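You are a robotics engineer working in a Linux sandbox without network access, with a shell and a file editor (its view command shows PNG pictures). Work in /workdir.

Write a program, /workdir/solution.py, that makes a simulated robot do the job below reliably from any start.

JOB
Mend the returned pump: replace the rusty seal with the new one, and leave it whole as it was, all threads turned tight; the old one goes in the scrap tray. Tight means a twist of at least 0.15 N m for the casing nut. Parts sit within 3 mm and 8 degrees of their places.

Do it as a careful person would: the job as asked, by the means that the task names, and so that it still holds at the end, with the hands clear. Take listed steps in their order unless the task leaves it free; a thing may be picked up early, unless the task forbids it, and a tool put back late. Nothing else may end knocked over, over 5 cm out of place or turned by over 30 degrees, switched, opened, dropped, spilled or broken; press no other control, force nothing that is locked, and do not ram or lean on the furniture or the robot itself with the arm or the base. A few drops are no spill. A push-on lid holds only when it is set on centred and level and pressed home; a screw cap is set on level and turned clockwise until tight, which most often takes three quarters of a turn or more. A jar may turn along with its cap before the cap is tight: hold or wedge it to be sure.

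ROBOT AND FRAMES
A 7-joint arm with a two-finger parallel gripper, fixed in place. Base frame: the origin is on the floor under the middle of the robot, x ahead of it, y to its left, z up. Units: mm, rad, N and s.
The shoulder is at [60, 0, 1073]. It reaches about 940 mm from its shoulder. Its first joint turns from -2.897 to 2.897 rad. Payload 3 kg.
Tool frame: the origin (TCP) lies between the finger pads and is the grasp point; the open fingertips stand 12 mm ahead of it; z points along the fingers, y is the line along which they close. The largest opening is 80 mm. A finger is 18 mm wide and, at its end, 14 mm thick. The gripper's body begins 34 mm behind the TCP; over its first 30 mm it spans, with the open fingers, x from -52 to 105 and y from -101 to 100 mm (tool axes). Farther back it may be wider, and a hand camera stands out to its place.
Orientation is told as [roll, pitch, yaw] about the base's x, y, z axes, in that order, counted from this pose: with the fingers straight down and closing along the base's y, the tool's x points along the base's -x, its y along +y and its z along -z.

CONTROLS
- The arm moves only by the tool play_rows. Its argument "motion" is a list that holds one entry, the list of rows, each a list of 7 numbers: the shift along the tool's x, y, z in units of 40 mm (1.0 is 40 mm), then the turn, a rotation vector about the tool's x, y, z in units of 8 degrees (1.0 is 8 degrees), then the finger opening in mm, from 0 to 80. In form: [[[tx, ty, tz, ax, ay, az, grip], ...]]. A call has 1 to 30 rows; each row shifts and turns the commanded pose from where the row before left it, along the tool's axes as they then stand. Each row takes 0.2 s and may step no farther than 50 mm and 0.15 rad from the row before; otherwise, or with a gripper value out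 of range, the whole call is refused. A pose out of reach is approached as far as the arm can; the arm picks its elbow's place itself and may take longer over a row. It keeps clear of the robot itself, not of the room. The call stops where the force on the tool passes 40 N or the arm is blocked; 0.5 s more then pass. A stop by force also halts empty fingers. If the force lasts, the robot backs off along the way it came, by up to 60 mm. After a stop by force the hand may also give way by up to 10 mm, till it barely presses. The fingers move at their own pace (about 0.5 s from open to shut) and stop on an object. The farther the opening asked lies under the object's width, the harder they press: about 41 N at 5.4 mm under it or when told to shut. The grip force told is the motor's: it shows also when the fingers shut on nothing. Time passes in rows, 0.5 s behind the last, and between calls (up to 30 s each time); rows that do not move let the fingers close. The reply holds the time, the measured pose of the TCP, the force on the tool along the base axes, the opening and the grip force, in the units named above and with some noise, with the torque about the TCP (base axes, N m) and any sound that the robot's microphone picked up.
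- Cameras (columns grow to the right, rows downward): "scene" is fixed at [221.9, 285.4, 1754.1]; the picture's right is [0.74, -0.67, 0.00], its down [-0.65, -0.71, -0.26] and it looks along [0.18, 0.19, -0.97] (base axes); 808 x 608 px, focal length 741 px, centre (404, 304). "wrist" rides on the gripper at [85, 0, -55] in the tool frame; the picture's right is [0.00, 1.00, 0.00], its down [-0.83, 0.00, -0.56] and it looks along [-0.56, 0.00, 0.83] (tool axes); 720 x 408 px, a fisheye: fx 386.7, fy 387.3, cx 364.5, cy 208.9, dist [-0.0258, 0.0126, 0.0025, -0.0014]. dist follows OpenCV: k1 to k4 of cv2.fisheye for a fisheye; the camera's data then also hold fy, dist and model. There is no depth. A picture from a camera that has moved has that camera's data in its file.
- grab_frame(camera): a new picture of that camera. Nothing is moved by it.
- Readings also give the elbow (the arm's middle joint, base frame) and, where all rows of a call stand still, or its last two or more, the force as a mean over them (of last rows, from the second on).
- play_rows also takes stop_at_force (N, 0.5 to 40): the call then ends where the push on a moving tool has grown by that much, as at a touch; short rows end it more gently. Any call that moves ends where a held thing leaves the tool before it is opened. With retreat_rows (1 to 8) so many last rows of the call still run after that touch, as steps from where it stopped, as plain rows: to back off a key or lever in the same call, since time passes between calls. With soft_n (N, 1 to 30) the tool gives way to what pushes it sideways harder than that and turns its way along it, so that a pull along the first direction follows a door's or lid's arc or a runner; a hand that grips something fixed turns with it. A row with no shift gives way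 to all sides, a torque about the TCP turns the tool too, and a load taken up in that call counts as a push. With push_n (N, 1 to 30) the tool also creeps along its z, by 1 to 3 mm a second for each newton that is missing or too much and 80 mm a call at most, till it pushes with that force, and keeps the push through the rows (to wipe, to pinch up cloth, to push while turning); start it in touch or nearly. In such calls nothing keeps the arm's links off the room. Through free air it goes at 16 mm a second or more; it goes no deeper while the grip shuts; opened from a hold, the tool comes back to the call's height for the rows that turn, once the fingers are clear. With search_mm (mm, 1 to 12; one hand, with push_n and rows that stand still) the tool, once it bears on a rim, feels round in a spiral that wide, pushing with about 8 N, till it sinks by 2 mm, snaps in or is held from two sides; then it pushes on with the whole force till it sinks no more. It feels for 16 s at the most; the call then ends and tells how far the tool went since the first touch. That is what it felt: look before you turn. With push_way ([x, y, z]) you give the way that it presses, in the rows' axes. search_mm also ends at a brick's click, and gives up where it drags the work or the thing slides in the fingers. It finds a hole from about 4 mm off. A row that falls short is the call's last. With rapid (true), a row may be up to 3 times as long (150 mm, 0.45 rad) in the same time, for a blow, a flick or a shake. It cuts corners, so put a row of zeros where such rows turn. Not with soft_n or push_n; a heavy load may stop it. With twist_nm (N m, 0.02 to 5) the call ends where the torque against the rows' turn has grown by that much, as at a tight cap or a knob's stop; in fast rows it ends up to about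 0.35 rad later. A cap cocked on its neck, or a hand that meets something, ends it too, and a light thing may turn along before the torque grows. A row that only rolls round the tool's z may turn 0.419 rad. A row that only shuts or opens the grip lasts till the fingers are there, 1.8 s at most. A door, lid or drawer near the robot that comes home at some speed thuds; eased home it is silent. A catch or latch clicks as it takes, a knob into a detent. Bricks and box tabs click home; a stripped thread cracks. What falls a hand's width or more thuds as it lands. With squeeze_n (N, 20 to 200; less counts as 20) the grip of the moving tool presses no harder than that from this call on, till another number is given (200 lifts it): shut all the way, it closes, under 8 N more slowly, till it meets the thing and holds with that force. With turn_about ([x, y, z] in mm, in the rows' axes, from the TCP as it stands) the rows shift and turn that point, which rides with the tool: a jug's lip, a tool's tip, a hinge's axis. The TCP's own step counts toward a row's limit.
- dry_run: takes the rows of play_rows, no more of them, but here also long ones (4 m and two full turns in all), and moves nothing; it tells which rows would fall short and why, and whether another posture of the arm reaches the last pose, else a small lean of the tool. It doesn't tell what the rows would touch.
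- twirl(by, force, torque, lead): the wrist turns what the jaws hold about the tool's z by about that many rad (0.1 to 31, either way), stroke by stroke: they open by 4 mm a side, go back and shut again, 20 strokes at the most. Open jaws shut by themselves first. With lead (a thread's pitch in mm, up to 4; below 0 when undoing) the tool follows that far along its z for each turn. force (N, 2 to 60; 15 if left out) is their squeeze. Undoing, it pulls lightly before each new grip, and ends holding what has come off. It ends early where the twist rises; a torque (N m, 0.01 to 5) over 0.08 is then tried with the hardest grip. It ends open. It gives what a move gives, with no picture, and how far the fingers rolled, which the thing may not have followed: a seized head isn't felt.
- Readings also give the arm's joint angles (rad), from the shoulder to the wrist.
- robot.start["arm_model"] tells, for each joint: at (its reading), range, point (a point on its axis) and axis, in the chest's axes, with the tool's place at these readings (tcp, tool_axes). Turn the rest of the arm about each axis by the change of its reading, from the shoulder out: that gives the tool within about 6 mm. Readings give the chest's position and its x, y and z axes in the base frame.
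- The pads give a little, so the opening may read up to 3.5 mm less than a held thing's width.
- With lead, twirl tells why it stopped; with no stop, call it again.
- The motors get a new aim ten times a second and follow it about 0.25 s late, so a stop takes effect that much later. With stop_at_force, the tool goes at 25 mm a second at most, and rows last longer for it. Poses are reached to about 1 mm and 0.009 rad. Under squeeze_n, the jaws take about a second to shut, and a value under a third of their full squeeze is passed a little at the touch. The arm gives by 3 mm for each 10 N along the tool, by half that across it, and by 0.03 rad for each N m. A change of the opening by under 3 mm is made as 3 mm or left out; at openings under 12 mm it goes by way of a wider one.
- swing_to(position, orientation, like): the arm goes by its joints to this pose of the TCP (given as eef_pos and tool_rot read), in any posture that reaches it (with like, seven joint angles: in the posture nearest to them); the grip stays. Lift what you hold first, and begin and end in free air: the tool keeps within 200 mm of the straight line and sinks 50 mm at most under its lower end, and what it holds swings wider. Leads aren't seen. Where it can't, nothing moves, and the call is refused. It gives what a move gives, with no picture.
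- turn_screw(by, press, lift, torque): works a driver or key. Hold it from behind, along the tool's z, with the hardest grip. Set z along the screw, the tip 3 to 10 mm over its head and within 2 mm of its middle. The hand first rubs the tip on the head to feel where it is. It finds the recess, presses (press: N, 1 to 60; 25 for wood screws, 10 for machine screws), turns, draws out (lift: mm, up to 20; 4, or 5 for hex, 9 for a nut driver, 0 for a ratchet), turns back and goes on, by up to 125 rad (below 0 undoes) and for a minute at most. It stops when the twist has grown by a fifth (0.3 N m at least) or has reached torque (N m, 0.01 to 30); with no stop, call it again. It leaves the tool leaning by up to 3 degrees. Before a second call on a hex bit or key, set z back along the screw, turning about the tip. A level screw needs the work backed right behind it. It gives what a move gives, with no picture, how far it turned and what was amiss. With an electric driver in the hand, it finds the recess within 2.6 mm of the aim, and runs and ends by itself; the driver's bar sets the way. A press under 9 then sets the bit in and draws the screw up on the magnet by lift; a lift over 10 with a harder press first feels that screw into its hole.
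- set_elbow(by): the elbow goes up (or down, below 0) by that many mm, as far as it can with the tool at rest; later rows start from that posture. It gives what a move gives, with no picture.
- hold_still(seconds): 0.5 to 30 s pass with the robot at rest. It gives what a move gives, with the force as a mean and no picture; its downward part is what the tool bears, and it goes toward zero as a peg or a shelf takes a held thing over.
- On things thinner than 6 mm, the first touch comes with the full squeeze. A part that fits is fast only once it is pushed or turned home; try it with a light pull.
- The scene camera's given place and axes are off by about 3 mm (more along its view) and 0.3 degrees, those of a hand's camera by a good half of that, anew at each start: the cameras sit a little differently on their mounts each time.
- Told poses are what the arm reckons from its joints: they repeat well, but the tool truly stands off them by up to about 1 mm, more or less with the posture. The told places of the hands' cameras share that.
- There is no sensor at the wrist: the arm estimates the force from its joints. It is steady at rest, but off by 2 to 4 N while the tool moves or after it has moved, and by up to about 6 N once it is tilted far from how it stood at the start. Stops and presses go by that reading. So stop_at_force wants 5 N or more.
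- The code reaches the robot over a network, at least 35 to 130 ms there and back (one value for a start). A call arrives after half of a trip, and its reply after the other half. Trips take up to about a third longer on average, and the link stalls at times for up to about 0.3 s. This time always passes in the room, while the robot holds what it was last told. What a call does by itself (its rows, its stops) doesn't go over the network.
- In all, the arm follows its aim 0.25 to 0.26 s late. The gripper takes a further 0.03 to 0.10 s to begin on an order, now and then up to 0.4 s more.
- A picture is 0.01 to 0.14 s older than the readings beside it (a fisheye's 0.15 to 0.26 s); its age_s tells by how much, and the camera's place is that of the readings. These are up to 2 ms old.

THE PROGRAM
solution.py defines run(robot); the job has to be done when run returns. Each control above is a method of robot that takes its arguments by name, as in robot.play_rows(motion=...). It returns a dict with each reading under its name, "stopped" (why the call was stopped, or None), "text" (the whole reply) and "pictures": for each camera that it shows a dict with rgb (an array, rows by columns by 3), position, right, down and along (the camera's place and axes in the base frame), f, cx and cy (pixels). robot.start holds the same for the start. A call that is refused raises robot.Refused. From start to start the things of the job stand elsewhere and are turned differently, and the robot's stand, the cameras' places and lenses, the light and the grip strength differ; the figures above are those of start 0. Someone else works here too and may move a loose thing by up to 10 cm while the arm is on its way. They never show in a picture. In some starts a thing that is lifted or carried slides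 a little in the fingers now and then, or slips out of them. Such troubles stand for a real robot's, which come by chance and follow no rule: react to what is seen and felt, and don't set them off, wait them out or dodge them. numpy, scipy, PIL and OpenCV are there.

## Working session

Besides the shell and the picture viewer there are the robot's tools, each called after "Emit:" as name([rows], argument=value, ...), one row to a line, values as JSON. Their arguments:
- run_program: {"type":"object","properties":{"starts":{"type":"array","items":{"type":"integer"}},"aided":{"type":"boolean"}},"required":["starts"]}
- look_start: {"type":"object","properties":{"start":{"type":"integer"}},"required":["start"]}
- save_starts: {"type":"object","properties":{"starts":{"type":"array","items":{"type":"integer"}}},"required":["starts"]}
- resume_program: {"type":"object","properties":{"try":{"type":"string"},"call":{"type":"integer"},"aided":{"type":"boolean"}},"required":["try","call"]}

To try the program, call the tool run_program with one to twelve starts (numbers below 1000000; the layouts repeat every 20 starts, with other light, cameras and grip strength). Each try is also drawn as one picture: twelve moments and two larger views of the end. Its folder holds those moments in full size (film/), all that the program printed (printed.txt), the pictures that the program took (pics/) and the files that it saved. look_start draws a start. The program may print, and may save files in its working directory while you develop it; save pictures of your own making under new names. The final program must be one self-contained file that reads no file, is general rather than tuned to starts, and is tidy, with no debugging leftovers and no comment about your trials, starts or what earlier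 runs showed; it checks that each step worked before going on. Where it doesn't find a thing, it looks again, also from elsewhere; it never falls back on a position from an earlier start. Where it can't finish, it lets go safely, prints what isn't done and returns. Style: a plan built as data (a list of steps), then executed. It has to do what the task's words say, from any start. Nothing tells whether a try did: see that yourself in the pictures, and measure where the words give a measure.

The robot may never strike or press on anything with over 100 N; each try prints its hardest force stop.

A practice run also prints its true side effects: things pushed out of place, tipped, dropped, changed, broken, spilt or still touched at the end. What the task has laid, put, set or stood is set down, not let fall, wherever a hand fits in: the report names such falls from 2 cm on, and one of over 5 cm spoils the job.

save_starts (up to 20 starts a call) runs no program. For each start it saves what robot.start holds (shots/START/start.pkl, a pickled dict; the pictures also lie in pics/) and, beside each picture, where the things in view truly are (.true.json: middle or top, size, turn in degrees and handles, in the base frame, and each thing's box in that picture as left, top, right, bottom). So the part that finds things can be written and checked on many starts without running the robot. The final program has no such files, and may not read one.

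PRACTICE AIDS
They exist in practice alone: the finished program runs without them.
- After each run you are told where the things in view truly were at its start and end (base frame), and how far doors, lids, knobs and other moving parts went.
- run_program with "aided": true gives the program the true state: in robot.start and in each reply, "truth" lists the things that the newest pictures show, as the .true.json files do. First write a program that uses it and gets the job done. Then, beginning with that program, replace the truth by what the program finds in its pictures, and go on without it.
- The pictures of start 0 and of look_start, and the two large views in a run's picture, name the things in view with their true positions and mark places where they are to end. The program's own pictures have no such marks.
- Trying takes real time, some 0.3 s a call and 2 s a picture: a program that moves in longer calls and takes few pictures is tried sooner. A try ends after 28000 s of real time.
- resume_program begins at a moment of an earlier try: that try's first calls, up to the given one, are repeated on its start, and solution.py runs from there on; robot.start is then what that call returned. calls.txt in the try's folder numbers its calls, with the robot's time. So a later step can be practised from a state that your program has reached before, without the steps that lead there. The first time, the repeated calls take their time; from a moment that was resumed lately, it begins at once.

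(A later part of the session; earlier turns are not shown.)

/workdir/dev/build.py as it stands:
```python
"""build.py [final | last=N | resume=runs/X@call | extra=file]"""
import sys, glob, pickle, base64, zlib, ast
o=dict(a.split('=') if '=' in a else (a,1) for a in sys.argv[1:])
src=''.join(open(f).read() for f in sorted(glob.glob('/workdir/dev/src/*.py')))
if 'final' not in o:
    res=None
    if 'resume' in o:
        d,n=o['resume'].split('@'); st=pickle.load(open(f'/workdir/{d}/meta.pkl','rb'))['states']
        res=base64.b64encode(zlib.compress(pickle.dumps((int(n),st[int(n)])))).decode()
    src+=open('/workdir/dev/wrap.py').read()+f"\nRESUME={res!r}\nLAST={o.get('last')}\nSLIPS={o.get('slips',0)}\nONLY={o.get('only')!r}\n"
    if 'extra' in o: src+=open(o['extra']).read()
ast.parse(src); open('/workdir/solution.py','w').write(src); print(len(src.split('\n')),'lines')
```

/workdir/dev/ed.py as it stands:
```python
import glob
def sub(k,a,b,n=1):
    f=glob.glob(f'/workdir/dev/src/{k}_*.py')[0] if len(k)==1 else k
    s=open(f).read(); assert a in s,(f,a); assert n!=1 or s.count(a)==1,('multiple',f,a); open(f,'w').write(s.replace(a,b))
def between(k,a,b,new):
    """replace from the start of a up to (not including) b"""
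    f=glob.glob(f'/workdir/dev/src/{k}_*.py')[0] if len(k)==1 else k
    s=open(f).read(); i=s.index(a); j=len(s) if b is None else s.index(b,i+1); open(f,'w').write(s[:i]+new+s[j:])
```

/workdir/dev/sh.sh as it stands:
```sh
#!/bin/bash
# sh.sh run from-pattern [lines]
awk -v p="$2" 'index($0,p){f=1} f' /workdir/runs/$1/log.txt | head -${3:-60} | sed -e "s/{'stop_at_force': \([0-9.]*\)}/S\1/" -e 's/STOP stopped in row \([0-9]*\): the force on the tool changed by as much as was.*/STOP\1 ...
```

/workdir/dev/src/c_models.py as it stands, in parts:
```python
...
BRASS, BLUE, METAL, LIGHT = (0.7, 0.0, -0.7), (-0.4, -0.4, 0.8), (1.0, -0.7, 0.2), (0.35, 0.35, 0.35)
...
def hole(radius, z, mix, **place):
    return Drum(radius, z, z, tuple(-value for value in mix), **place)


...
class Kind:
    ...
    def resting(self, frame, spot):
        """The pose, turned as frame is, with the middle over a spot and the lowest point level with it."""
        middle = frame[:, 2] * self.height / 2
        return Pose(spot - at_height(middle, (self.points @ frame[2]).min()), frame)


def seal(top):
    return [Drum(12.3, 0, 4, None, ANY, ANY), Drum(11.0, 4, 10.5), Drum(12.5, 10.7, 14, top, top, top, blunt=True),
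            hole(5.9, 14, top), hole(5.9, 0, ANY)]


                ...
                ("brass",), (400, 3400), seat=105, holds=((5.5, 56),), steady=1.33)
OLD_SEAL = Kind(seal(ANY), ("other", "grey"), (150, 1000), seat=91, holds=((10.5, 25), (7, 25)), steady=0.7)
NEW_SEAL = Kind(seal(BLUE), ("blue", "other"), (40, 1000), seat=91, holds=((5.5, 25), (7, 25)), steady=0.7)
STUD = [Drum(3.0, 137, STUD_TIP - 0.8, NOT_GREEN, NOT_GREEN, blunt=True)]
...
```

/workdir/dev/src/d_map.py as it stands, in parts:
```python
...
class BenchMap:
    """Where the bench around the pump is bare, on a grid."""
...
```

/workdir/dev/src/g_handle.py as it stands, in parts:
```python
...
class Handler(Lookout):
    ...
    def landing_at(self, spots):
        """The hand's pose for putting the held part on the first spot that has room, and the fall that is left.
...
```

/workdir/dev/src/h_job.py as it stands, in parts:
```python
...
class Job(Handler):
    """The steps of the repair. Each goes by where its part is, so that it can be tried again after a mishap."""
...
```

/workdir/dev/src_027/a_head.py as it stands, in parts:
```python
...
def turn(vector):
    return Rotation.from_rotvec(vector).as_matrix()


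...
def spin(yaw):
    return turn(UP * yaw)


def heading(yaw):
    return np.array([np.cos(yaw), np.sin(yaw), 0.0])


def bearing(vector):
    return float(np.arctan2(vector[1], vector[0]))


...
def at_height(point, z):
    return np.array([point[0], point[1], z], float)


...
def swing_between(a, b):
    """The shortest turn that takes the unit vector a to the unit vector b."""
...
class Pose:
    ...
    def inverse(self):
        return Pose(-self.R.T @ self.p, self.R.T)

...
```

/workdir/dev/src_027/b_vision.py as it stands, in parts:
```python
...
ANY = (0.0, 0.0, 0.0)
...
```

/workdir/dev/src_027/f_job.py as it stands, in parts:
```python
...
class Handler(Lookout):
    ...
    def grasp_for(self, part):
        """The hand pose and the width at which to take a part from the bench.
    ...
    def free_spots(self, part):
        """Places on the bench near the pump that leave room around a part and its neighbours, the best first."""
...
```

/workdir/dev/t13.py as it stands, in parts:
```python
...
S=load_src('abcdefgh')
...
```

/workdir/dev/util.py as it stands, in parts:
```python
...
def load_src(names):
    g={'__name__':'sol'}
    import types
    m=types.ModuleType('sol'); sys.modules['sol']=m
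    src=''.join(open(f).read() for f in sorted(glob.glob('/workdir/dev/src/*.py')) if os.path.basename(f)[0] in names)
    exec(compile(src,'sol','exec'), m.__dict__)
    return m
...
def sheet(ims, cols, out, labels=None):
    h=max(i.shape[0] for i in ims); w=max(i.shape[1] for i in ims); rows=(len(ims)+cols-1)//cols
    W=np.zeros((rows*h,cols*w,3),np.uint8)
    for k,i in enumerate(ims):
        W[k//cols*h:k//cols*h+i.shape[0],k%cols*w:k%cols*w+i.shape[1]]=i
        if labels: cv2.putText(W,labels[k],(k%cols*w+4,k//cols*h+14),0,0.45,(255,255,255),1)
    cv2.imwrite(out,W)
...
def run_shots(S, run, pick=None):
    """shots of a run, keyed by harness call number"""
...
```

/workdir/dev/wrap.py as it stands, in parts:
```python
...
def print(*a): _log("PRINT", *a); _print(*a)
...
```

```bash
cd /workdir/dev && python3 - <<'E'
from ed import *
sub('c','def seal(top):','def seal(top, bore):')
sub('c','hole(5.9, 14, top), hole(5.9, 0, ANY)]','hole(bore, 14, top), hole(bore, 0, ANY)]')
sub('c','seal(ANY)','seal(ANY, 5.9)'); sub('c','seal(BLUE)','seal(BLUE, 5.2)')
E
cat > t16.py <<'E'
from t13 import *
import time
run='027_start5'; meta=pickle.load(open(f'/workdir/runs/{run}/meta.pkl','rb')); st=meta['states'][508]
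j=S.Job(R); j.pump=S.Pose(*st['pump']); j.tray=S.Pose(*st['tray']); j.bench=S.BenchMap(st['bench'][0]); j.bench.bare=np.unpackbits(st['bench'][1]).reshape(j.bench.bare.shape).astype(bool)
for k,(pl,po) in st['parts'].items(): j.parts[k].place={'bench':'loose','tray':'loose'}.get(pl,pl); j.parts[k].pose=po and S.Pose(*po)
for name in ['nut 3','clip','new seal','impeller','cover']:
  part=j.parts[name]; kind=part.kind; keep=(part.place,part.pose)
  for tilt,roll in kind.rests[1:]:
    pose=kind.resting(S.spin(2.0)@S.turn(tilt*S.Y)@S.spin(roll),np.array([400,520,j.level])); print(name,'rest %.0f'%np.degrees(tilt),end=': ')
    for it in range(4):
        part.place,part.pose='loose',pose; t=time.time()
        try:
            hand,w=j.grasp_for(part); t1=time.time()-t
            part.place,part.pose,j.held='hand',hand.inverse()@pose,part; j.arm.aim=hand; j.arm.state=dict(grip_width=w-1)
            h,fall=j.landing_at(j.free_spots(part)); p=h@part.pose
        except S.Trouble as e: print(e); break
        print('[grasp %.0f w%d -> hand %.0f part %.0f fall %.0f (%.1fs %.1fs)]'%(np.degrees(np.pi-hand.tilt),w,np.degrees(np.pi-h.tilt),np.degrees(p.tilt),fall,t1,time.time()-t-t1),end=' ')
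        if p.tilt<kind.steady: break
        pose=kind.resting(S.swing_between(p.axis,S.heading(S.bearing(p.axis)))@p.R,S.at_height(p.p,j.level))
    print(); j.held=None
  part.place,part.pose=keep
E
python3 t16.py
```

```text
nut 3 rest 90: [grasp 49 w22 -> hand 29 part 13 fall 0 (0.4s 0.3s)] 
nut 3 rest 180: [grasp 29 w22 -> hand 52 part 100 fall 0 (0.6s 2.4s)] [grasp 29 w22 -> hand 46 part 16 fall 0 (0.4s 0.3s)] 
clip rest 90: [grasp 49 w18 -> hand 23 part 18 fall 0 (0.3s 0.3s)] 
clip rest 180: [grasp 49 w18 -> hand 32 part 100 fall 1 (0.4s 1.3s)] [grasp 49 w18 -> hand 23 part 18 fall 0 (0.3s 0.3s)] 
new seal rest 90: [grasp 49 w25 -> hand 29 part 13 fall 0 (0.4s 0.3s)] 
new seal rest 180: [grasp 29 w25 -> hand 52 part 100 fall 0 (0.6s 1.7s)] [grasp 11 w25 -> hand 49 part 30 fall 0 (0.4s 0.3s)] 
impeller rest 90: [grasp 49 w56 -> hand 29 part 13 fall 0 (0.3s 0.3s)] 
impeller rest 180: [grasp 29 w56 -> hand 60 part 91 fall 0 (0.4s 0.4s)] [grasp 20 w56 -> hand 34 part 36 fall 0 (0.3s 0.3s)] 
cover rest 90: there is no room for the hand at the cover

cover rest 180: [grasp 20 w68 -> hand 69 part 91 fall 0 (2.2s 0.3s)] [grasp 20 w68 -> hand 20 part 90 fall 0 (0.2s 0.3s)] [grasp 20 w68 -> hand 20 part 90 fall 0 (0.2s 0.3s)] [grasp 20 w68 -> hand 20 part 90 fall 0 (0.2s 0.3s)] 
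cover rest 139: [grasp 11 w68 -> hand 37 part 91 fall 0 (0.3s 0.4s)] [grasp 57 w26 -> hand 32 part 1 fall 0 (0.2s 0.3s)] 
cover rest 154: [grasp 32 w68 -> hand 32 part 91 fall 0 (0.3s 0.4s)] [grasp 20 w68 -> hand 20 part 90 fall 0 (0.2s 0.3s)] [grasp 20 w68 -> hand 20 part 90 fall 0 (0.2s 0.3s)] [grasp 20 w68 -> hand 20 part 90 fall 0 (0.2s 0.3s)] 
cover rest 154: [grasp 32 w68 -> hand 32 part 91 fall 0 (0.4s 0.4s)] [grasp 11 w68 -> hand 60 part 18 fall 0 (0.3s 0.3s)] 
cover rest 154: [grasp 32 w68 -> hand 32 part 91 fall 0 (0.3s 0.4s)] [grasp 20 w68 -> hand 20 part 90 fall 0 (0.2s 0.3s)] [grasp 20 w68 -> hand 20 part 90 fall 0 (0.2s 0.3s)] [grasp 20 w68 -> hand 20 part 90 fall 0 (0.2s 0.3s)] 
```

```bash
cd /workdir && python3 dev/build.py slips=0.5
```

```text
1585 lines
```

Emit:
run_program(starts=[0,10,12,13,14,16,18,19], aided=true)

```text
start 0: the program ran to its end; ended at 1895 s after 1264 calls; force stops 0; side effects: none; picture: runs/028_start0/film.png
truly, at the start (base frame, mm): new seal middle [388.0, 747.0, 747.0], turned 158.0 degrees; casing cover middle [390.0, 475.0, 862.0], turned -45.0 degrees; casing nut middle [416.0, 501.0, 883.0], turned -45.0 degrees; casing nut middle [335.0, 479.0, 883.0], turned -45.0 degrees; casing nut middle [394.0, 420.0, 883.0], turned -45.0 degrees; scrap top [601.0, 403.0, 744.0], turned -45.0 degrees
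truly, at the end (base frame, mm): new seal middle [388.0, 747.0, 747.0], turned 158.0 degrees; vaned impeller middle [534.0, 453.0, 760.0], turned -63.0 degrees; casing cover middle [199.0, 582.0, 772.0], turned -45.0 degrees; impeller clip middle [431.0, 667.0, 746.0], turned 34.0 degrees; casing nut middle [515.0, 522.0, 751.0], turned 57.0 degrees; casing nut middle [334.0, 611.0, 747.0], turned -171.0 degrees; casing nut middle [425.0, 377.0, 747.0], turned 120.0 degrees; rusty seal middle [381.0, 467.0, 838.0], turned -45.0 degrees; scrap top [605.0, 400.0, 744.0], turned -46.0 degrees; returned pump middle [381.0, 467.0, 818.0], turned -45.0 degrees; scrap tray middle [605.0, 400.0, 754.0], turned -46.0 degrees; seal change leaflet middle [680.0, 691.0, 873.0], turned -46.0 degrees
take_off nut 1: the part slipped out of the fingers
take_off nut 3: the part slipped out of the fingers
take_off clip: the part slipped out of the fingers
take_off impeller: the part slipped out of the fingers
take_off impeller: the impeller is nowhere to be seen
take_off impeller: the impeller is nowhere to be seen
take_off impeller: the impeller is nowhere to be seen
take_off impeller: the impeller is nowhere to be seen
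take_off impeller: the impeller is nowhere to be seen
Not done: take_off impeller; scrap rusty seal; fit_on_shaft new seal; fit_on_shaft impeller; fit_on_shaft clip; fit_cover cover; screw_on nut 1; screw_on nut 2; screw_on nut 3; withdraw

start 10: the program ran to its end; ended at 366 s after 165 calls; force stops 0; side effects: none; picture: runs/028_start10/film.png
truly, at the start (base frame, mm): new seal middle [441.0, 515.0, 747.0], turned -131.0 degrees; casing cover middle [567.0, 440.0, 862.0], turned -45.0 degrees; casing nut middle [592.0, 466.0, 883.0], turned -45.0 degrees; casing nut middle [512.0, 444.0, 883.0], turned -45.0 degrees; casing nut middle [571.0, 385.0, 883.0], turned -45.0 degrees; scrap top [778.0, 368.0, 744.0], turned -45.0 degrees
truly, at the end (base frame, mm): 
take_off nut 3: the part slipped out of the fingers
take_off cover: the part slipped out of the fingers
take_off cover: the pump does not look as it should
take_off cover: the pump does not look as it should
take_off cover: the pump does not look as it should
take_off cover: the pump does not look as it should
take_off cover: the pump does not look as it should
Not done: take_off cover; take_off clip; take_off impeller; scrap rusty seal; fit_on_shaft new seal; fit_on_shaft impeller; fit_on_shaft clip; fit_cover cover; screw_on nut 1; screw_on nut 2; screw_on nut 3; withdraw

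start 12: the program ran to its end; ended at 1605 s after 1115 calls; force stops 3, the hardest at 43 N; side effects: rp clip on the floor; rp worn was dropped, not set down; rusty seal was let fall 17 cm into its place; picture: runs/028_start12/film.png
truly, at the start (base frame, mm): new seal middle [244.0, 513.0, 747.0], turned -158.0 degrees; casing cover middle [354.0, 440.0, 862.0], turned -45.0 degrees; casing nut middle [380.0, 465.0, 883.0], turned -45.0 degrees; casing nut middle [300.0, 444.0, 883.0], turned -45.0 degrees; casing nut middle [359.0, 385.0, 883.0], turned -45.0 degrees; scrap top [566.0, 368.0, 744.0], turned -45.0 degrees
truly, at the end (base frame, mm): vaned impeller middle [341.0, 444.0, 858.0], turned 25.0 degrees; casing cover middle [463.0, 271.0, 772.0], turned -45.0 degrees; casing nut middle [491.0, 480.0, 747.0], turned 114.0 degrees; casing nut middle [394.0, 576.0, 747.0], turned 147.0 degrees; casing nut middle [299.0, 577.0, 747.0], turned 178.0 degrees; rusty seal middle [531.0, 377.0, 751.0], turned -82.0 degrees; scrap top [566.0, 368.0, 744.0], turned -45.0 degrees; returned pump middle [346.0, 431.0, 818.0], turned -45.0 degrees; scrap tray middle [566.0, 368.0, 754.0], turned -45.0 degrees; seal change leaflet middle [609.0, 719.0, 873.0], turned -55.0 degrees
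take_off clip: the part slipped out of the fingers
take_off impeller: the part slipped out of the fingers
scrap rusty seal: the part slipped out of the fingers
fit_on_shaft new seal: the part slipped out of the fingers
fit_on_shaft impeller: the part slipped out of the fingers
fit_on_shaft impeller: the impeller is nowhere to be seen
fit_on_shaft impeller: the hand did not get to its place
fit_on_shaft impeller: the impeller is nowhere to be seen
fit_on_shaft impeller: the hand did not get to its place
fit_on_shaft impeller: the hand did not get to its place
Not done: fit_on_shaft impeller; fit_on_shaft clip; fit_cover cover; screw_on nut 1; screw_on nut 2; screw_on nut 3; withdraw

start 13: the program ran to its end; ended at 1604 s after 879 calls; force stops 0; side effects: none; picture: runs/028_start13/film.png
truly, at the start (base frame, mm): new seal middle [444.0, 552.0, 747.0], turned 53.0 degrees; casing cover middle [425.0, 369.0, 862.0], turned -45.0 degrees; casing nut middle [451.0, 395.0, 883.0], turned -45.0 degrees; casing nut middle [371.0, 373.0, 883.0], turned -45.0 degrees; casing nut middle [429.0, 314.0, 883.0], turned -45.0 degrees; scrap top [636.0, 297.0, 744.0], turned -45.0 degrees; returned pump middle [417.0, 361.0, 818.0], turned -45.0 degrees
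truly, at the end (base frame, mm): casing cover middle [405.0, 363.0, 862.0], turned 76.0 degrees; casing nut middle [450.0, 394.0, 883.0], turned 148.0 degrees; casing nut middle [370.0, 372.0, 883.0], turned 170.0 degrees; casing nut middle [429.0, 314.0, 883.0], turned -178.0 degrees; rusty seal middle [637.0, 297.0, 751.0], turned -89.0 degrees; scrap top [636.0, 297.0, 744.0], turned -45.0 degrees; returned pump middle [416.0, 360.0, 818.0], turned -44.0 degrees; scrap tray middle [636.0, 297.0, 754.0], turned -45.0 degrees; seal change leaflet middle [667.0, 597.0, 873.0], turned -28.0 degrees
take_off nut 1: the part slipped out of the fingers
take_off cover: the part slipped out of the fingers
fit_cover cover: the part slipped out of the fingers
screw_on nut 3: the part slipped out of the fingers
screw_on nut 3: the part slipped out of the fingers
screw_on nut 3: the part slipped out of the fingers
screw_on nut 3: the part slipped out of the fingers
The pump has its new seal and is closed tight.

start 14: the program ran to its end; ended at 466 s after 247 calls; force stops 1, the hardest at 40 N; side effects: rp worn was dropped, not set down; rusty seal was let fall 18 cm into its place; picture: runs/028_start14/film.png
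truly, at the start (base frame, mm): new seal middle [427.0, 752.0, 747.0], turned -132.0 degrees; casing cover middle [425.0, 510.0, 862.0], turned -45.0 degrees; casing nut middle [451.0, 536.0, 883.0], turned -45.0 degrees; casing nut middle [371.0, 515.0, 883.0], turned -45.0 degrees; casing nut middle [429.0, 456.0, 883.0], turned -45.0 degrees; scrap top [488.0, 650.0, 744.0], turned -20.0 degrees; returned pump middle [417.0, 502.0, 818.0], turned -45.0 degrees
truly, at the end (base frame, mm): new seal middle [427.0, 752.0, 747.0], turned -132.0 degrees; vaned impeller middle [573.0, 359.0, 745.0], turned -45.0 degrees; casing cover middle [209.0, 691.0, 772.0], turned -46.0 degrees; impeller clip middle [1298.0, 377.0, 749.0], turned -96.0 degrees; casing nut middle [560.0, 454.0, 747.0], turned 135.0 degrees; casing nut middle [272.0, 550.0, 747.0], turned -87.0 degrees; casing nut middle [488.0, 371.0, 747.0], turned 99.0 degrees; rusty seal middle [538.0, 717.0, 747.0], turned 51.0 degrees; scrap top [488.0, 650.0, 744.0], turned -20.0 degrees; returned pump middle [417.0, 502.0, 818.0], turned -46.0 degrees; scrap tray middle [488.0, 650.0, 754.0], turned -20.0 degrees; seal change leaflet middle [647.0, 809.0, 873.0], turned -45.0 degrees
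take_off clip: the part slipped out of the fingers
scrap rusty seal: the part slipped out of the fingers
scrap rusty seal: there is no room for the hand at the rusty seal
scrap rusty seal: there is no room for the hand at the rusty seal
scrap rusty seal: there is no room for the hand at the rusty seal
scrap rusty seal: there is no room for the hand at the rusty seal
scrap rusty seal: there is no room for the hand at the rusty seal
Not done: scrap rusty seal; fit_on_shaft new seal; fit_on_shaft impeller; fit_on_shaft clip; fit_cover cover; screw_on nut 1; screw_on nut 2; screw_on nut 3; withdraw

start 16: the program ran to its end; ended at 1413 s after 951 calls; force stops 0; side effects: rp nut2 on the floor; picture: runs/028_start16/film.png
truly, at the start (base frame, mm): new seal middle [626.0, 346.0, 747.0], turned -123.0 degrees; casing cover middle [461.0, 404.0, 862.0], turned -45.0 degrees; casing nut middle [486.0, 430.0, 883.0], turned -45.0 degrees; casing nut middle [406.0, 408.0, 883.0], turned -45.0 degrees; casing nut middle [465.0, 350.0, 883.0], turned -45.0 degrees; scrap top [535.0, 539.0, 744.0], turned 30.0 degrees; returned pump middle [453.0, 396.0, 818.0], turned -45.0 degrees; scrap tray middle [535.0, 539.0, 754.0], turned 30.0 degrees
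truly, at the end (base frame, mm): new seal middle [626.0, 346.0, 747.0], turned -123.0 degrees; casing cover middle [461.0, 404.0, 862.0], turned -45.0 degrees; casing nut middle [584.0, 442.0, 747.0], turned 111.0 degrees; casing nut middle [502.0, 252.0, 747.0], turned 96.0 degrees; scrap top [535.0, 539.0, 744.0], turned 30.0 degrees; returned pump middle [453.0, 396.0, 818.0], turned -45.0 degrees; scrap tray middle [535.0, 539.0, 754.0], turned 30.0 degrees; seal change leaflet middle [681.0, 666.0, 873.0], turned -46.0 degrees
take_off nut 1: the part slipped out of the fingers
take_off nut 3: the part slipped out of the fingers
take_off nut 3: the nut 3 is nowhere to be seen
take_off nut 3: the nut 3 is nowhere to be seen
take_off nut 3: the nut 3 is nowhere to be seen
take_off nut 3: the nut 3 is nowhere to be seen
take_off nut 3: the nut 3 is nowhere to be seen
Not done: take_off nut 3; take_off cover; take_off clip; take_off impeller; scrap rusty seal; fit_on_shaft new seal; fit_on_shaft impeller; fit_on_shaft clip; fit_cover cover; screw_on nut 1; screw_on nut 2; screw_on nut 3; withdraw

start 18: the program ran to its end; ended at 499 s after 281 calls; force stops 0; side effects: none; picture: runs/028_start18/film.png
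truly, at the start (base frame, mm): new seal middle [594.0, 559.0, 747.0], turned -13.0 degrees; casing cover middle [425.0, 510.0, 862.0], turned -45.0 degrees; casing nut middle [451.0, 536.0, 883.0], turned -45.0 degrees; casing nut middle [371.0, 515.0, 883.0], turned -45.0 degrees; casing nut middle [429.0, 456.0, 883.0], turned -45.0 degrees; scrap top [636.0, 439.0, 744.0], turned -45.0 degrees
truly, at the end (base frame, mm): new seal middle [594.0, 559.0, 747.0], turned -13.0 degrees; casing cover middle [425.0, 510.0, 862.0], turned -45.0 degrees; casing nut middle [466.0, 358.0, 747.0], turned 13.0 degrees; casing nut middle [273.0, 550.0, 747.0], turned 164.0 degrees; casing nut middle [413.0, 474.0, 887.0], turned -143.0 degrees; scrap top [636.0, 439.0, 744.0], turned -45.0 degrees; returned pump middle [417.0, 501.0, 818.0], turned -45.0 degrees; scrap tray middle [636.0, 439.0, 754.0], turned -45.0 degrees; seal change leaflet middle [731.0, 710.0, 873.0], turned -43.0 degrees
take_off nut 1: the part slipped out of the fingers
take_off nut 3: the part slipped out of the fingers
take_off nut 3: the hand touched something on its way down
take_off nut 3: the hand touched something on its way down
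take_off nut 3: the hand touched something on its way down
take_off nut 3: the hand touched something on its way down
take_off nut 3: there is no room for the hand at the nut 3
Not done: take_off nut 3; take_off cover; take_off clip; take_off impeller; scrap rusty seal; fit_on_shaft new seal; fit_on_shaft impeller; fit_on_shaft clip; fit_cover cover; screw_on nut 1; screw_on nut 2; screw_on nut 3; withdraw

start 19: the program ran to its end; ended at 646 s after 356 calls; force stops 0; side effects: rp worn was dropped, not set down; rusty seal was let fall 16 cm into its place; picture: runs/028_start19/film.png
truly, at the start (base frame, mm): new seal middle [238.0, 534.0, 747.0], turned 18.0 degrees; casing cover middle [425.0, 439.0, 862.0], turned -45.0 degrees; casing nut middle [451.0, 465.0, 883.0], turned -45.0 degrees; casing nut middle [371.0, 444.0, 883.0], turned -45.0 degrees; casing nut middle [430.0, 385.0, 883.0], turned -45.0 degrees; scrap top [636.0, 368.0, 744.0], turned -45.0 degrees; returned pump middle [417.0, 431.0, 818.0], turned -45.0 degrees; scrap tray middle [636.0, 368.0, 754.0], turned -45.0 degrees; seal change leaflet middle [532.0, 711.0, 873.0], turned -29.0 degrees
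truly, at the end (base frame, mm): 
take_off nut 1: the part slipped out of the fingers
take_off cover: the part slipped out of the fingers
take_off clip: the part slipped out of the fingers
take_off impeller: the part slipped out of the fingers
take_off impeller: the part slipped out of the fingers
take_off impeller: the part slipped out of the fingers
scrap rusty seal: the part slipped out of the fingers
scrap rusty seal: the part slipped out of the fingers
scrap rusty seal: there is no room for the hand at the rusty seal
scrap rusty seal: there is no room for the hand at the rusty seal
scrap rusty seal: there is no room for the hand at the rusty seal
scrap rusty seal: there is no room for the hand at the rusty seal
Not done: scrap rusty seal; fit_on_shaft new seal; fit_on_shaft impeller; fit_on_shaft clip; fit_cover cover; screw_on nut 1; screw_on nut 2; screw_on nut 3; withdraw
```

```bash
cd /workdir && cat > dev/drops.py <<'E'
import sys,glob,re
for f in sorted(glob.glob(f'/workdir/runs/{sys.argv[1]}*/log.txt')):
    L=open(f).read().split('\n'); print('==',f.split('/')[-2])
    for i,l in enumerate(L):
        if 'slipped' in l:
            inj=[x for x in L[max(0,i-5):i] if x.startswith('INJECT')]
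            n=0
            for m in L[i+1:]:
                if m.startswith(' <identify'): n+=1
                if m.startswith(' <find') or m.startswith('STEP'): break
            m=re.sub(r' returned pump:\S*','',m); m=re.sub(r'(casing nut|casing cover|impeller clip|vaned impeller|new seal|rusty seal):','',m)
            call=[x for x in L[:i] if x.startswith('  #')][-1].split()[0]
            print(call,l[6:].split(':')[0],inj[0].split(' at ')[1] if inj else 'REAL',f'n{n}',m[6:135])
E
python3 dev/drops.py 028
```

```text
== 028_start0
#62 take_off nut 1 REAL n1  nut 1 loose [521.94,518.09,750.11] tilt89.3 | [515,522,751]/y57/t90 [336,479,883]/y-45/t0 [394,420,883]/y-45/t0
#133 take_off nut 3 [45.0,-93.0,200.0] n1  nut 3 loose [426.38,376.19,739.39] tilt0.0 | [515,522,751]/y57/t90 [334,611,747]/y-171/t0 [425,377,747]/y120/t0
#178 take_off clip [15.0,59.0,200.0] n1  clip loose [431.63,665.6,749.99] tilt179.7 | [431,667,746]/y34/t0
#208 take_off impeller [48.0,-58.0,200.0] n19  impeller lost [478.05,350.61,926.08] tilt0.3 | [534,453,760]/y-63/t33
== 028_start10
#124 take_off nut 3 [-4.0,-41.0,200.0] n1  nut 3 loose [396.44,350.81,753.08] tilt179.9 | [607,288,747]/y68/t0 [667,324,747]/y110/t0 [570,385,933]/y168/t0
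#150 take_off cover [0.0,0.0,200.0] n0  cover lost [556.69,431.36,895.45] tilt0.2 | [566,440,862]/y-45/t0
== 028_start12
#159 take_off clip [27.0,27.0,200.0] n2  clip loose [541.7,320.8,752.72] tilt90.5 |
#208 take_off impeller [-192.0,61.0,163.0] n1  impeller loose [155.79,486.12,739.61] tilt0.0 | [156,486,745]/y-45/t0
#239 scrap rusty seal [188.0,-53.0,200.0] n1  rusty seal loose [531.09,376.39,758.48] tilt179.1 | [531,377,751]/y-82/t0
#267 fit_on_shaft new seal [-47.0,37.0,200.0] n1  new seal loose [221.75,544.28,740.06] tilt0.0 | [221,545,747]/y89/t0
#350 fit_on_shaft impeller [0.0,1.0,181.0] n16  impeller lost [346.94,430.98,908.12] tilt0.0 | [337,440,858]/y-56/t65
== 028_start13
#60 take_off nut 1 REAL n0  nut 1 pump [452.19,395.87,901.69] tilt0.1 | [451,395,889]/y168/t0 [371,373,883]/y-45/t0 [430,315,883]/y-45/t0
#161 take_off cover [-131.0,204.0,190.0] n2  cover loose [197.01,428.21,796.46] tilt138.0 | [216,429,769]/y-5/t138
#404 fit_cover cover [-210.0,74.0,115.0] n1  cover loose [235.02,452.36,803.44] tilt179.4 | [235,441,772]/y3/t180
#661 screw_on nut 3 [-144.0,46.0,159.0] n1  nut 3 loose [272.7,408.81,740.49] tilt0.0 | [450,396,883]/y148/t0 [370,373,883]/y170/t0 [272,408,747]/y-70/t0
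#688 screw_on nut 3 [-145.0,46.0,119.0] n1  nut 3 loose [272.56,409.02,740.27] tilt0.0 | [450,396,883]/y148/t0 [370,373,883]/y170/t0 [272,408,747]/y-65/t0
#715 screw_on nut 3 [-145.0,47.0,159.0] n1  nut 3 loose [281.73,410.91,750.77] tilt90.6 | [450,396,883]/y148/t0 [370,373,883]/y170/t0 [288,412,751]/y-78/t90
#746 screw_on nut 3 REAL n1  nut 3 loose [411.44,520.94,753.78] tilt179.2 | [450,396,883]/y148/t0 [370,373,883]/y170/t0 [411,520,747]/y84/t180
== 028_start14
#159 take_off clip [-10.0,19.0,199.0] n1  clip loose [486.87,597.58,752.31] tilt89.3 |
#207 scrap rusty seal [56.0,115.0,200.0] n2  rusty seal loose [539.01,716.94,753.76] tilt178.1 | [538,717,747]/y51/t0
== 028_start16
#61 take_off nut 1 [132.0,47.0,200.0] n1  nut 1 loose [583.86,441.08,740.01] tilt0.0 | [584,442,747]/y111/t0 [406,408,883]/y-45/t0 [465,350,883]/y-45/t0
#130 take_off nut 3 [-5.0,-36.0,200.0] n13  nut 3 lost [438.58,364.89,925.49] tilt0.1 | [584,442,747]/y111/t0 [502,252,747]/y96/t0
== 028_start18
#67 take_off nut 1 [43.0,-85.0,200.0] n1  nut 1 loose [458.14,423.58,739.88] tilt0.0 | [458,423,747]/y13/t0 [371,515,883]/y-45/t0 [430,456,883]/y-45/t0
#162 take_off nut 3 [2.0,-33.0,200.0] n1  nut 3 loose [416.91,468.18,886.78] tilt90.5 | [466,358,747]/y13/t0 [273,550,747]/y164/t0 [413,473,887]/y-143/t90
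== 028_start19
#62 take_off nut 1 [-28.0,116.0,200.0] n1  nut 1 loose [389.9,544.03,740.11] tilt0.0 | [390,544,747]/y180/t0 [371,444,883]/y-45/t0 [430,385,883]/y-45/t0
#150 take_off cover [144.0,-206.0,235.0] n2  cover loose [494.16,349.85,803.23] tilt179.0 | [506,349,772]/y82/t180
#187 take_off clip [-6.0,6.0,200.0] n1  clip loose [416.65,430.99,868.74] tilt179.6 | [417,431,864]/y-44/t0
#237 take_off impeller [-0.0,-0.0,190.0] n0  impeller pump [416.66,431.09,925.5] tilt0.0 | [417,431,859]/y-44/t3
#252 take_off impeller [-22.0,31.0,200.0] n1  impeller loose [370.13,512.59,751.37] tilt179.1 | [417,431,932]/y-43/t3
#280 take_off impeller [-52.0,90.0,200.0] n1  impeller loose [365.88,517.06,751.83] tilt179.2 | [366,517,745]/y107/t180
#309 scrap rusty seal [0.0,-0.0,133.0] n0  rusty seal pump [416.41,430.91,874.1] tilt0.0 | [417,431,849]/y-44/t0
#329 scrap rusty seal [24.0,-7.0,200.0] n1  rusty seal loose [546.86,402.26,754.44] tilt179.2 | [417,431,929]/y-43/t0
```

```bash
cd /workdir && grep -h -B4 -A1 'limit\|passed' runs/028_start1[24]/log.txt | sed -e 's/ returned pump:[^ ]*//' -e 's/ a\[[^]]*\]//' | cut -c1-230 | head -40; dev/sh.sh 028_start18 "<find nut 3" 22 150
```

```text
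  #663 rows5  t1009.1 p[242.2,373.5,939.1] r[-0.001,-0.001,1.051] F[0.1,0.2,-1.0] m-0.1 w79.7/0.1 q[0.64,0.49,-0.04] e1397  
  #664 rows3  t1010.5 p[242.3,374.6,815.6] r[-0.003,0.001,1.047] F[-0.6,-0.2,0.1] m0.04 w79.7/0.1 q[0.64,0.42,0.29] e1366  
  #667 rows3  t1012.7 p[242.6,374.8,939.8] r[-0.002,0.0,1.047] F[-1.2,-0.2,-0.6] m-0.07 w79.7/0.0 q[0.58,0.56,-0.05] e1397  
  #668 rows23  t1017.9 p[296.3,482.1,939.8] r[0.0,-0.002,-2.358] F[-1.0,-0.2,0.3] m-0.01 w79.7/0.0 q[0.58,0.53,-2.72] e1372  
  #669 rows2  t1019.0 p[296.1,482.4,875.3] r[0.002,-0.001,-2.361] F[-0.5,0.0,-0.3] m0.12 w79.7/0.1 q[0.64,0.46,-2.64] e1351 STOP stopped in row 2: the force on the tool passed its limit at 40 N (the readings are from after the sto
  #670 rows1  t1019.8 p[294.7,484.2,866.5] r[0.01,0.005,-2.362] F[-3.4,2.8,9.2] m0.21 w79.2/0.1 q[0.66,0.44,-2.61] e1347  
--
  #985 rows5  t1432.4 p[243.4,373.8,939.6] r[0.003,-0.007,1.054] F[0.1,0.7,-0.9] m-0.05 w79.7/0.1 q[0.57,0.56,-0.07] e1397  
  #986 rows3  t1433.5 p[242.4,375.0,816.0] r[0.0,0.004,1.051] F[0.7,-0.7,-0.8] m0.09 w79.7/0.1 q[0.57,0.48,0.31] e1365  
  #989 rows3  t1435.8 p[242.7,374.3,939.9] r[0.002,0.0,1.049] F[0.8,-0.1,-1.5] m0.0 w79.7/0.0 q[0.5,0.63,-0.08] e1396  
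  #990 rows23  t1441.0 p[297.2,482.1,939.3] r[0.002,-0.003,-2.353] F[0.3,-0.6,0.8] m0.06 w79.7/0.0 q[0.51,0.61,-2.71] e1371  
  #991 rows2  t1442.1 p[296.1,483.6,873.9] r[0.003,-0.002,-2.358] F[0.5,-0.3,-0.3] m0.17 w79.7/0.0 q[0.55,0.55,-2.6] e1348 STOP stopped in row 2: the force on the tool passed its limit at 43 N (the readings are from after the stop
  #992 rows1  t1442.9 p[294.3,483.6,866.5] r[0.016,0.005,-2.355] F[-1.2,3.9,9.4] m0.05 w79.2/0.1 q[0.57,0.54,-2.56] e1346  
--
  #1106 rows5  t1592.9 p[243.2,373.2,939.6] r[0.002,-0.002,1.049] F[0.4,0.3,-0.1] m0.03 w79.7/0.0 q[0.66,0.48,-0.04] e1397  
  #1107 rows3  t1594.1 p[243.5,373.6,815.9] r[0.0,0.002,1.047] F[0.6,0.9,0.6] m-0.09 w79.7/0.1 q[0.65,0.41,0.27] e1366  
  #1110 rows3  t1596.4 p[243.2,374.5,940.1] r[0.002,0.0,1.045] F[0.2,-0.4,-2.2] m-0.13 w79.7/0.0 q[0.65,0.48,-0.04] e1397  
  #1111 rows23  t1601.5 p[296.0,482.7,939.9] r[0.002,-0.005,-2.349] F[-1.1,1.3,-0.5] m-0.08 w79.7/0.0 q[0.64,0.48,-2.74] e1372  
  #1112 rows2  t1602.7 p[295.0,482.7,876.3] r[0.005,-0.008,-2.353] F[0.5,0.1,-0.8] m0.03 w79.7/0.0 q[0.67,0.44,-2.66] e1352 STOP stopped in row 2: the force on the tool passed its limit at 40 N (the readings are from after the sto
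  #1113 rows1  t1603.4 p[295.0,483.6,866.1] r[0.009,0.005,-2.354] F[-4.9,1.5,10.7] m0.11 w79.0/0.1 q[0.68,0.42,-2.62] e1348  
--
  #122 rows1  t291.7 p[428.6,454.8,939.7] r[0.0,0.002,-2.206] F[-0.2,-0.9,-1.2] m-0.01 w20.8/32.3 q[0.21,0.71,-2.97] e1348  
  #123 rows11  t294.4 p[489.0,369.6,939.3] r[-0.005,-0.004,2.775] F[-0.7,0.2,0.4] m0.09 w20.8/31.5 q[0.22,0.5,-1.95] e1361  
  #124 rows4  t295.9 p[488.8,370.1,793.6] r[-0.005,-0.002,2.768] F[-1.3,-0.2,-0.3] m0.06 w20.8/32.4 q[0.32,0.36,-1.79] e1298  
  #125 rows3 {'stop_at_force': 10} t297.5 p[488.8,370.0,768.2] r[-0.005,-0.002,2.768] F[-0.3,0.0,-0.4] m0.25 w20.8/32.3 q[0.35,0.33,-1.76] e1284  
  #126 rows14 {'stop_at_force': 6} t300.6 p[488.8,369.9,753.9] r[0.005,-0.003,2.768] F[-0.2,-0.8,-0.5] m0.16 w20.8/32.6 q[0.36,0.31,-1.75] e1274 STOP stopped in row 13: the force on the tool passed its limit at 40 N (the readings 
  #127 rows1  t301.6 p[488.8,369.9,753.8] r[0.005,-0.005,2.768] F[0.2,-0.9,-0.5] m0.16 w33.8/0.1 q[0.36,0.31,-1.75] e1274  
 <find nut 3 loose [416.91,468.18,886.78] tilt90.5 | casing nut:[466,358,747]/y13/t0 casing nut:[273,550,747]/y164/t0 casing nut:[413,473,887]/y-143/t
  #177 rows13  p[411.2,477.5,956.6] a[0.9,0.4,0.3] r[0.0,0.701,2.213] F[0.5,2.0,1.5] m-0.26 w79.5/0.1 e1304  
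  #178 rows1  p[410.9,477.5,956.3] a[0.4,0.3,-0.1] r[0.0,0.701,2.213] F[0.8,1.3,1.7] m-0.25 w34.5/0.0 e1304  
  FIT examine pics[180] p[416.92,468.13,886.83] d[0.2,0.15,0.05] yaw-141.94 tilt90.5 met0.44 
 <examine=1.00 nut 3 loose [416.92,468.13,886.83] tilt90.5 | casing nut:[466,358,747]/y13/t0 casing nut:[273,550,747]/y164/t0 casing nut:[413,473,887]
  #181 rows1  p[410.5,477.2,955.9] a[0.4,0.2,-0.5] r[0.0,0.702,2.23] F[0.7,1.0,1.8] m-0.21 w34.5/0.0 e1306  
  #182 rows4 S10 p[410.5,477.2,918.5] a[0.4,0.2,0.1] r[0.001,0.702,2.23] F[0.5,0.9,1.8] m-0.25 w34.5/0.0 e1292  
  #183 rows2 S10 p[410.0,477.2,904.7] a[-0.1,0.2,1.3] r[-0.005,0.704,2.223] F[-0.2,-0.9,6.1] m-0.13 w34.2/0.0 e1286  
  #184 rows3 S10 p[411.2,476.6,902.9] a[1.1,-0.4,6.5] r[-0.012,0.704,2.214] F[-0.8,-1.5,4.1] m-0.17 w34.0/0.1 e1286 STOP3
PRINT take_off nut 3: the hand touched something on its way down
  #185 rows1  p[410.0,477.1,939.7] a[-1.2,0.5,-0.3] r[0.0,0.701,2.234] F[-0.8,0.8,0.8] m0.01 w34.5/0.1 e1301  
  #186 rows8  p[415.2,503.0,940.0] a[-0.8,0.2,-0.0] r[0.007,-0.003,1.843] F[1.0,-0.1,1.2] m0.03 w34.5/0.1 e1319  
  FIT measure_pump pics[188] p[416.91,502.28,740.06] d[0.94,-0.52,0.0] yaw44.93 tilt0.0 met0.51 
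  FIT height_on_pump pics[188] p[429.36,455.97,909.77] d[0.09,0.07,0.21] yaw44.93 tilt0.0 met0.03 
 <height_on_pump nut 3 lost [416.92,468.13,886.83] tilt90.5 | casing nut:[466,358,747]/y13/t0 casing nut:[273,550,747]/y164/t0 casing nut:[413,473,887
  #189 rows3  p[415.6,503.1,1070.3] a[-0.1,0.2,0.3] r[0.007,-0.005,1.847] F[0.3,0.0,1.7] m-0.03 w34.5/0.1 e1352  
  #190 rows9  p[427.2,494.6,1069.3] a[-0.6,0.7,-0.7] r[0.0,0.55,0.932] F[0.0,-0.7,1.5] m-0.13 w34.5/0.0 e1261  
  #193 rows12  p[393.9,490.5,1069.6] a[0.4,0.4,-0.4] r[0.007,0.55,2.438] F[-0.1,0.8,1.0] m0.04 w34.5/0.1 e1350  
  #196 rows7  p[417.1,503.1,954.9] a[0.2,0.8,0.4] r[0.003,-0.003,1.829] F[1.0,-0.1,0.9] m0.05 w34.5/0.0 e1320  
  #197 rows1  p[417.3,502.8,954.9] a[0.3,0.3,0.3] r[0.003,-0.003,1.829] F[0.9,-0.1,0.6] m0.06 w79.5/0.1 e1320  
  #200 rows9  p[417.2,503.0,954.4] a[0.3,0.7,-0.1] r[0.0,0.002,0.78] F[1.2,0.6,1.8] m0.1 w79.5/0.1 e1331  
  FIT lying_pose pics[199, 202] p[375.59,493.84,875.55] d[-2.51,0.36,-0.11] yaw-0.01 tilt0.7 met0.02 
```

```bash
cd /workdir/dev && cat > view.py <<'E'
"""view.py run:n[,n..] ... -> sheet of pictures"""
from util import *
S=load_src('abcd')
ims=[];labels=[]
for a in sys.argv[1:]:
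    run,ns=a.split(':'); meta=pickle.load(open(f'/workdir/runs/{run}/meta.pkl','rb')); alln=[d['n'] for d in meta['shots']]
    want=[]
    for n in ns.split(','):
        k=int(n.split('+')[1]) if '+' in n else 0
        want.append([m for m in alln if m>=int(n.split('+')[0])][k])
    sh,_=run_shots(S,run,set(want))
    for n in want: ims.append(cv2.resize(sh[n].picture['rgb'][...,::-1],(720,408))); labels.append(f'{run} {n}')
sheet(ims,2,'o.png',labels)
E
python3 view.py 028_start10:150 028_start12:350 028_start18:162+3,162+4 028_start0:208+2,208+3
```

```text
(no output)
```

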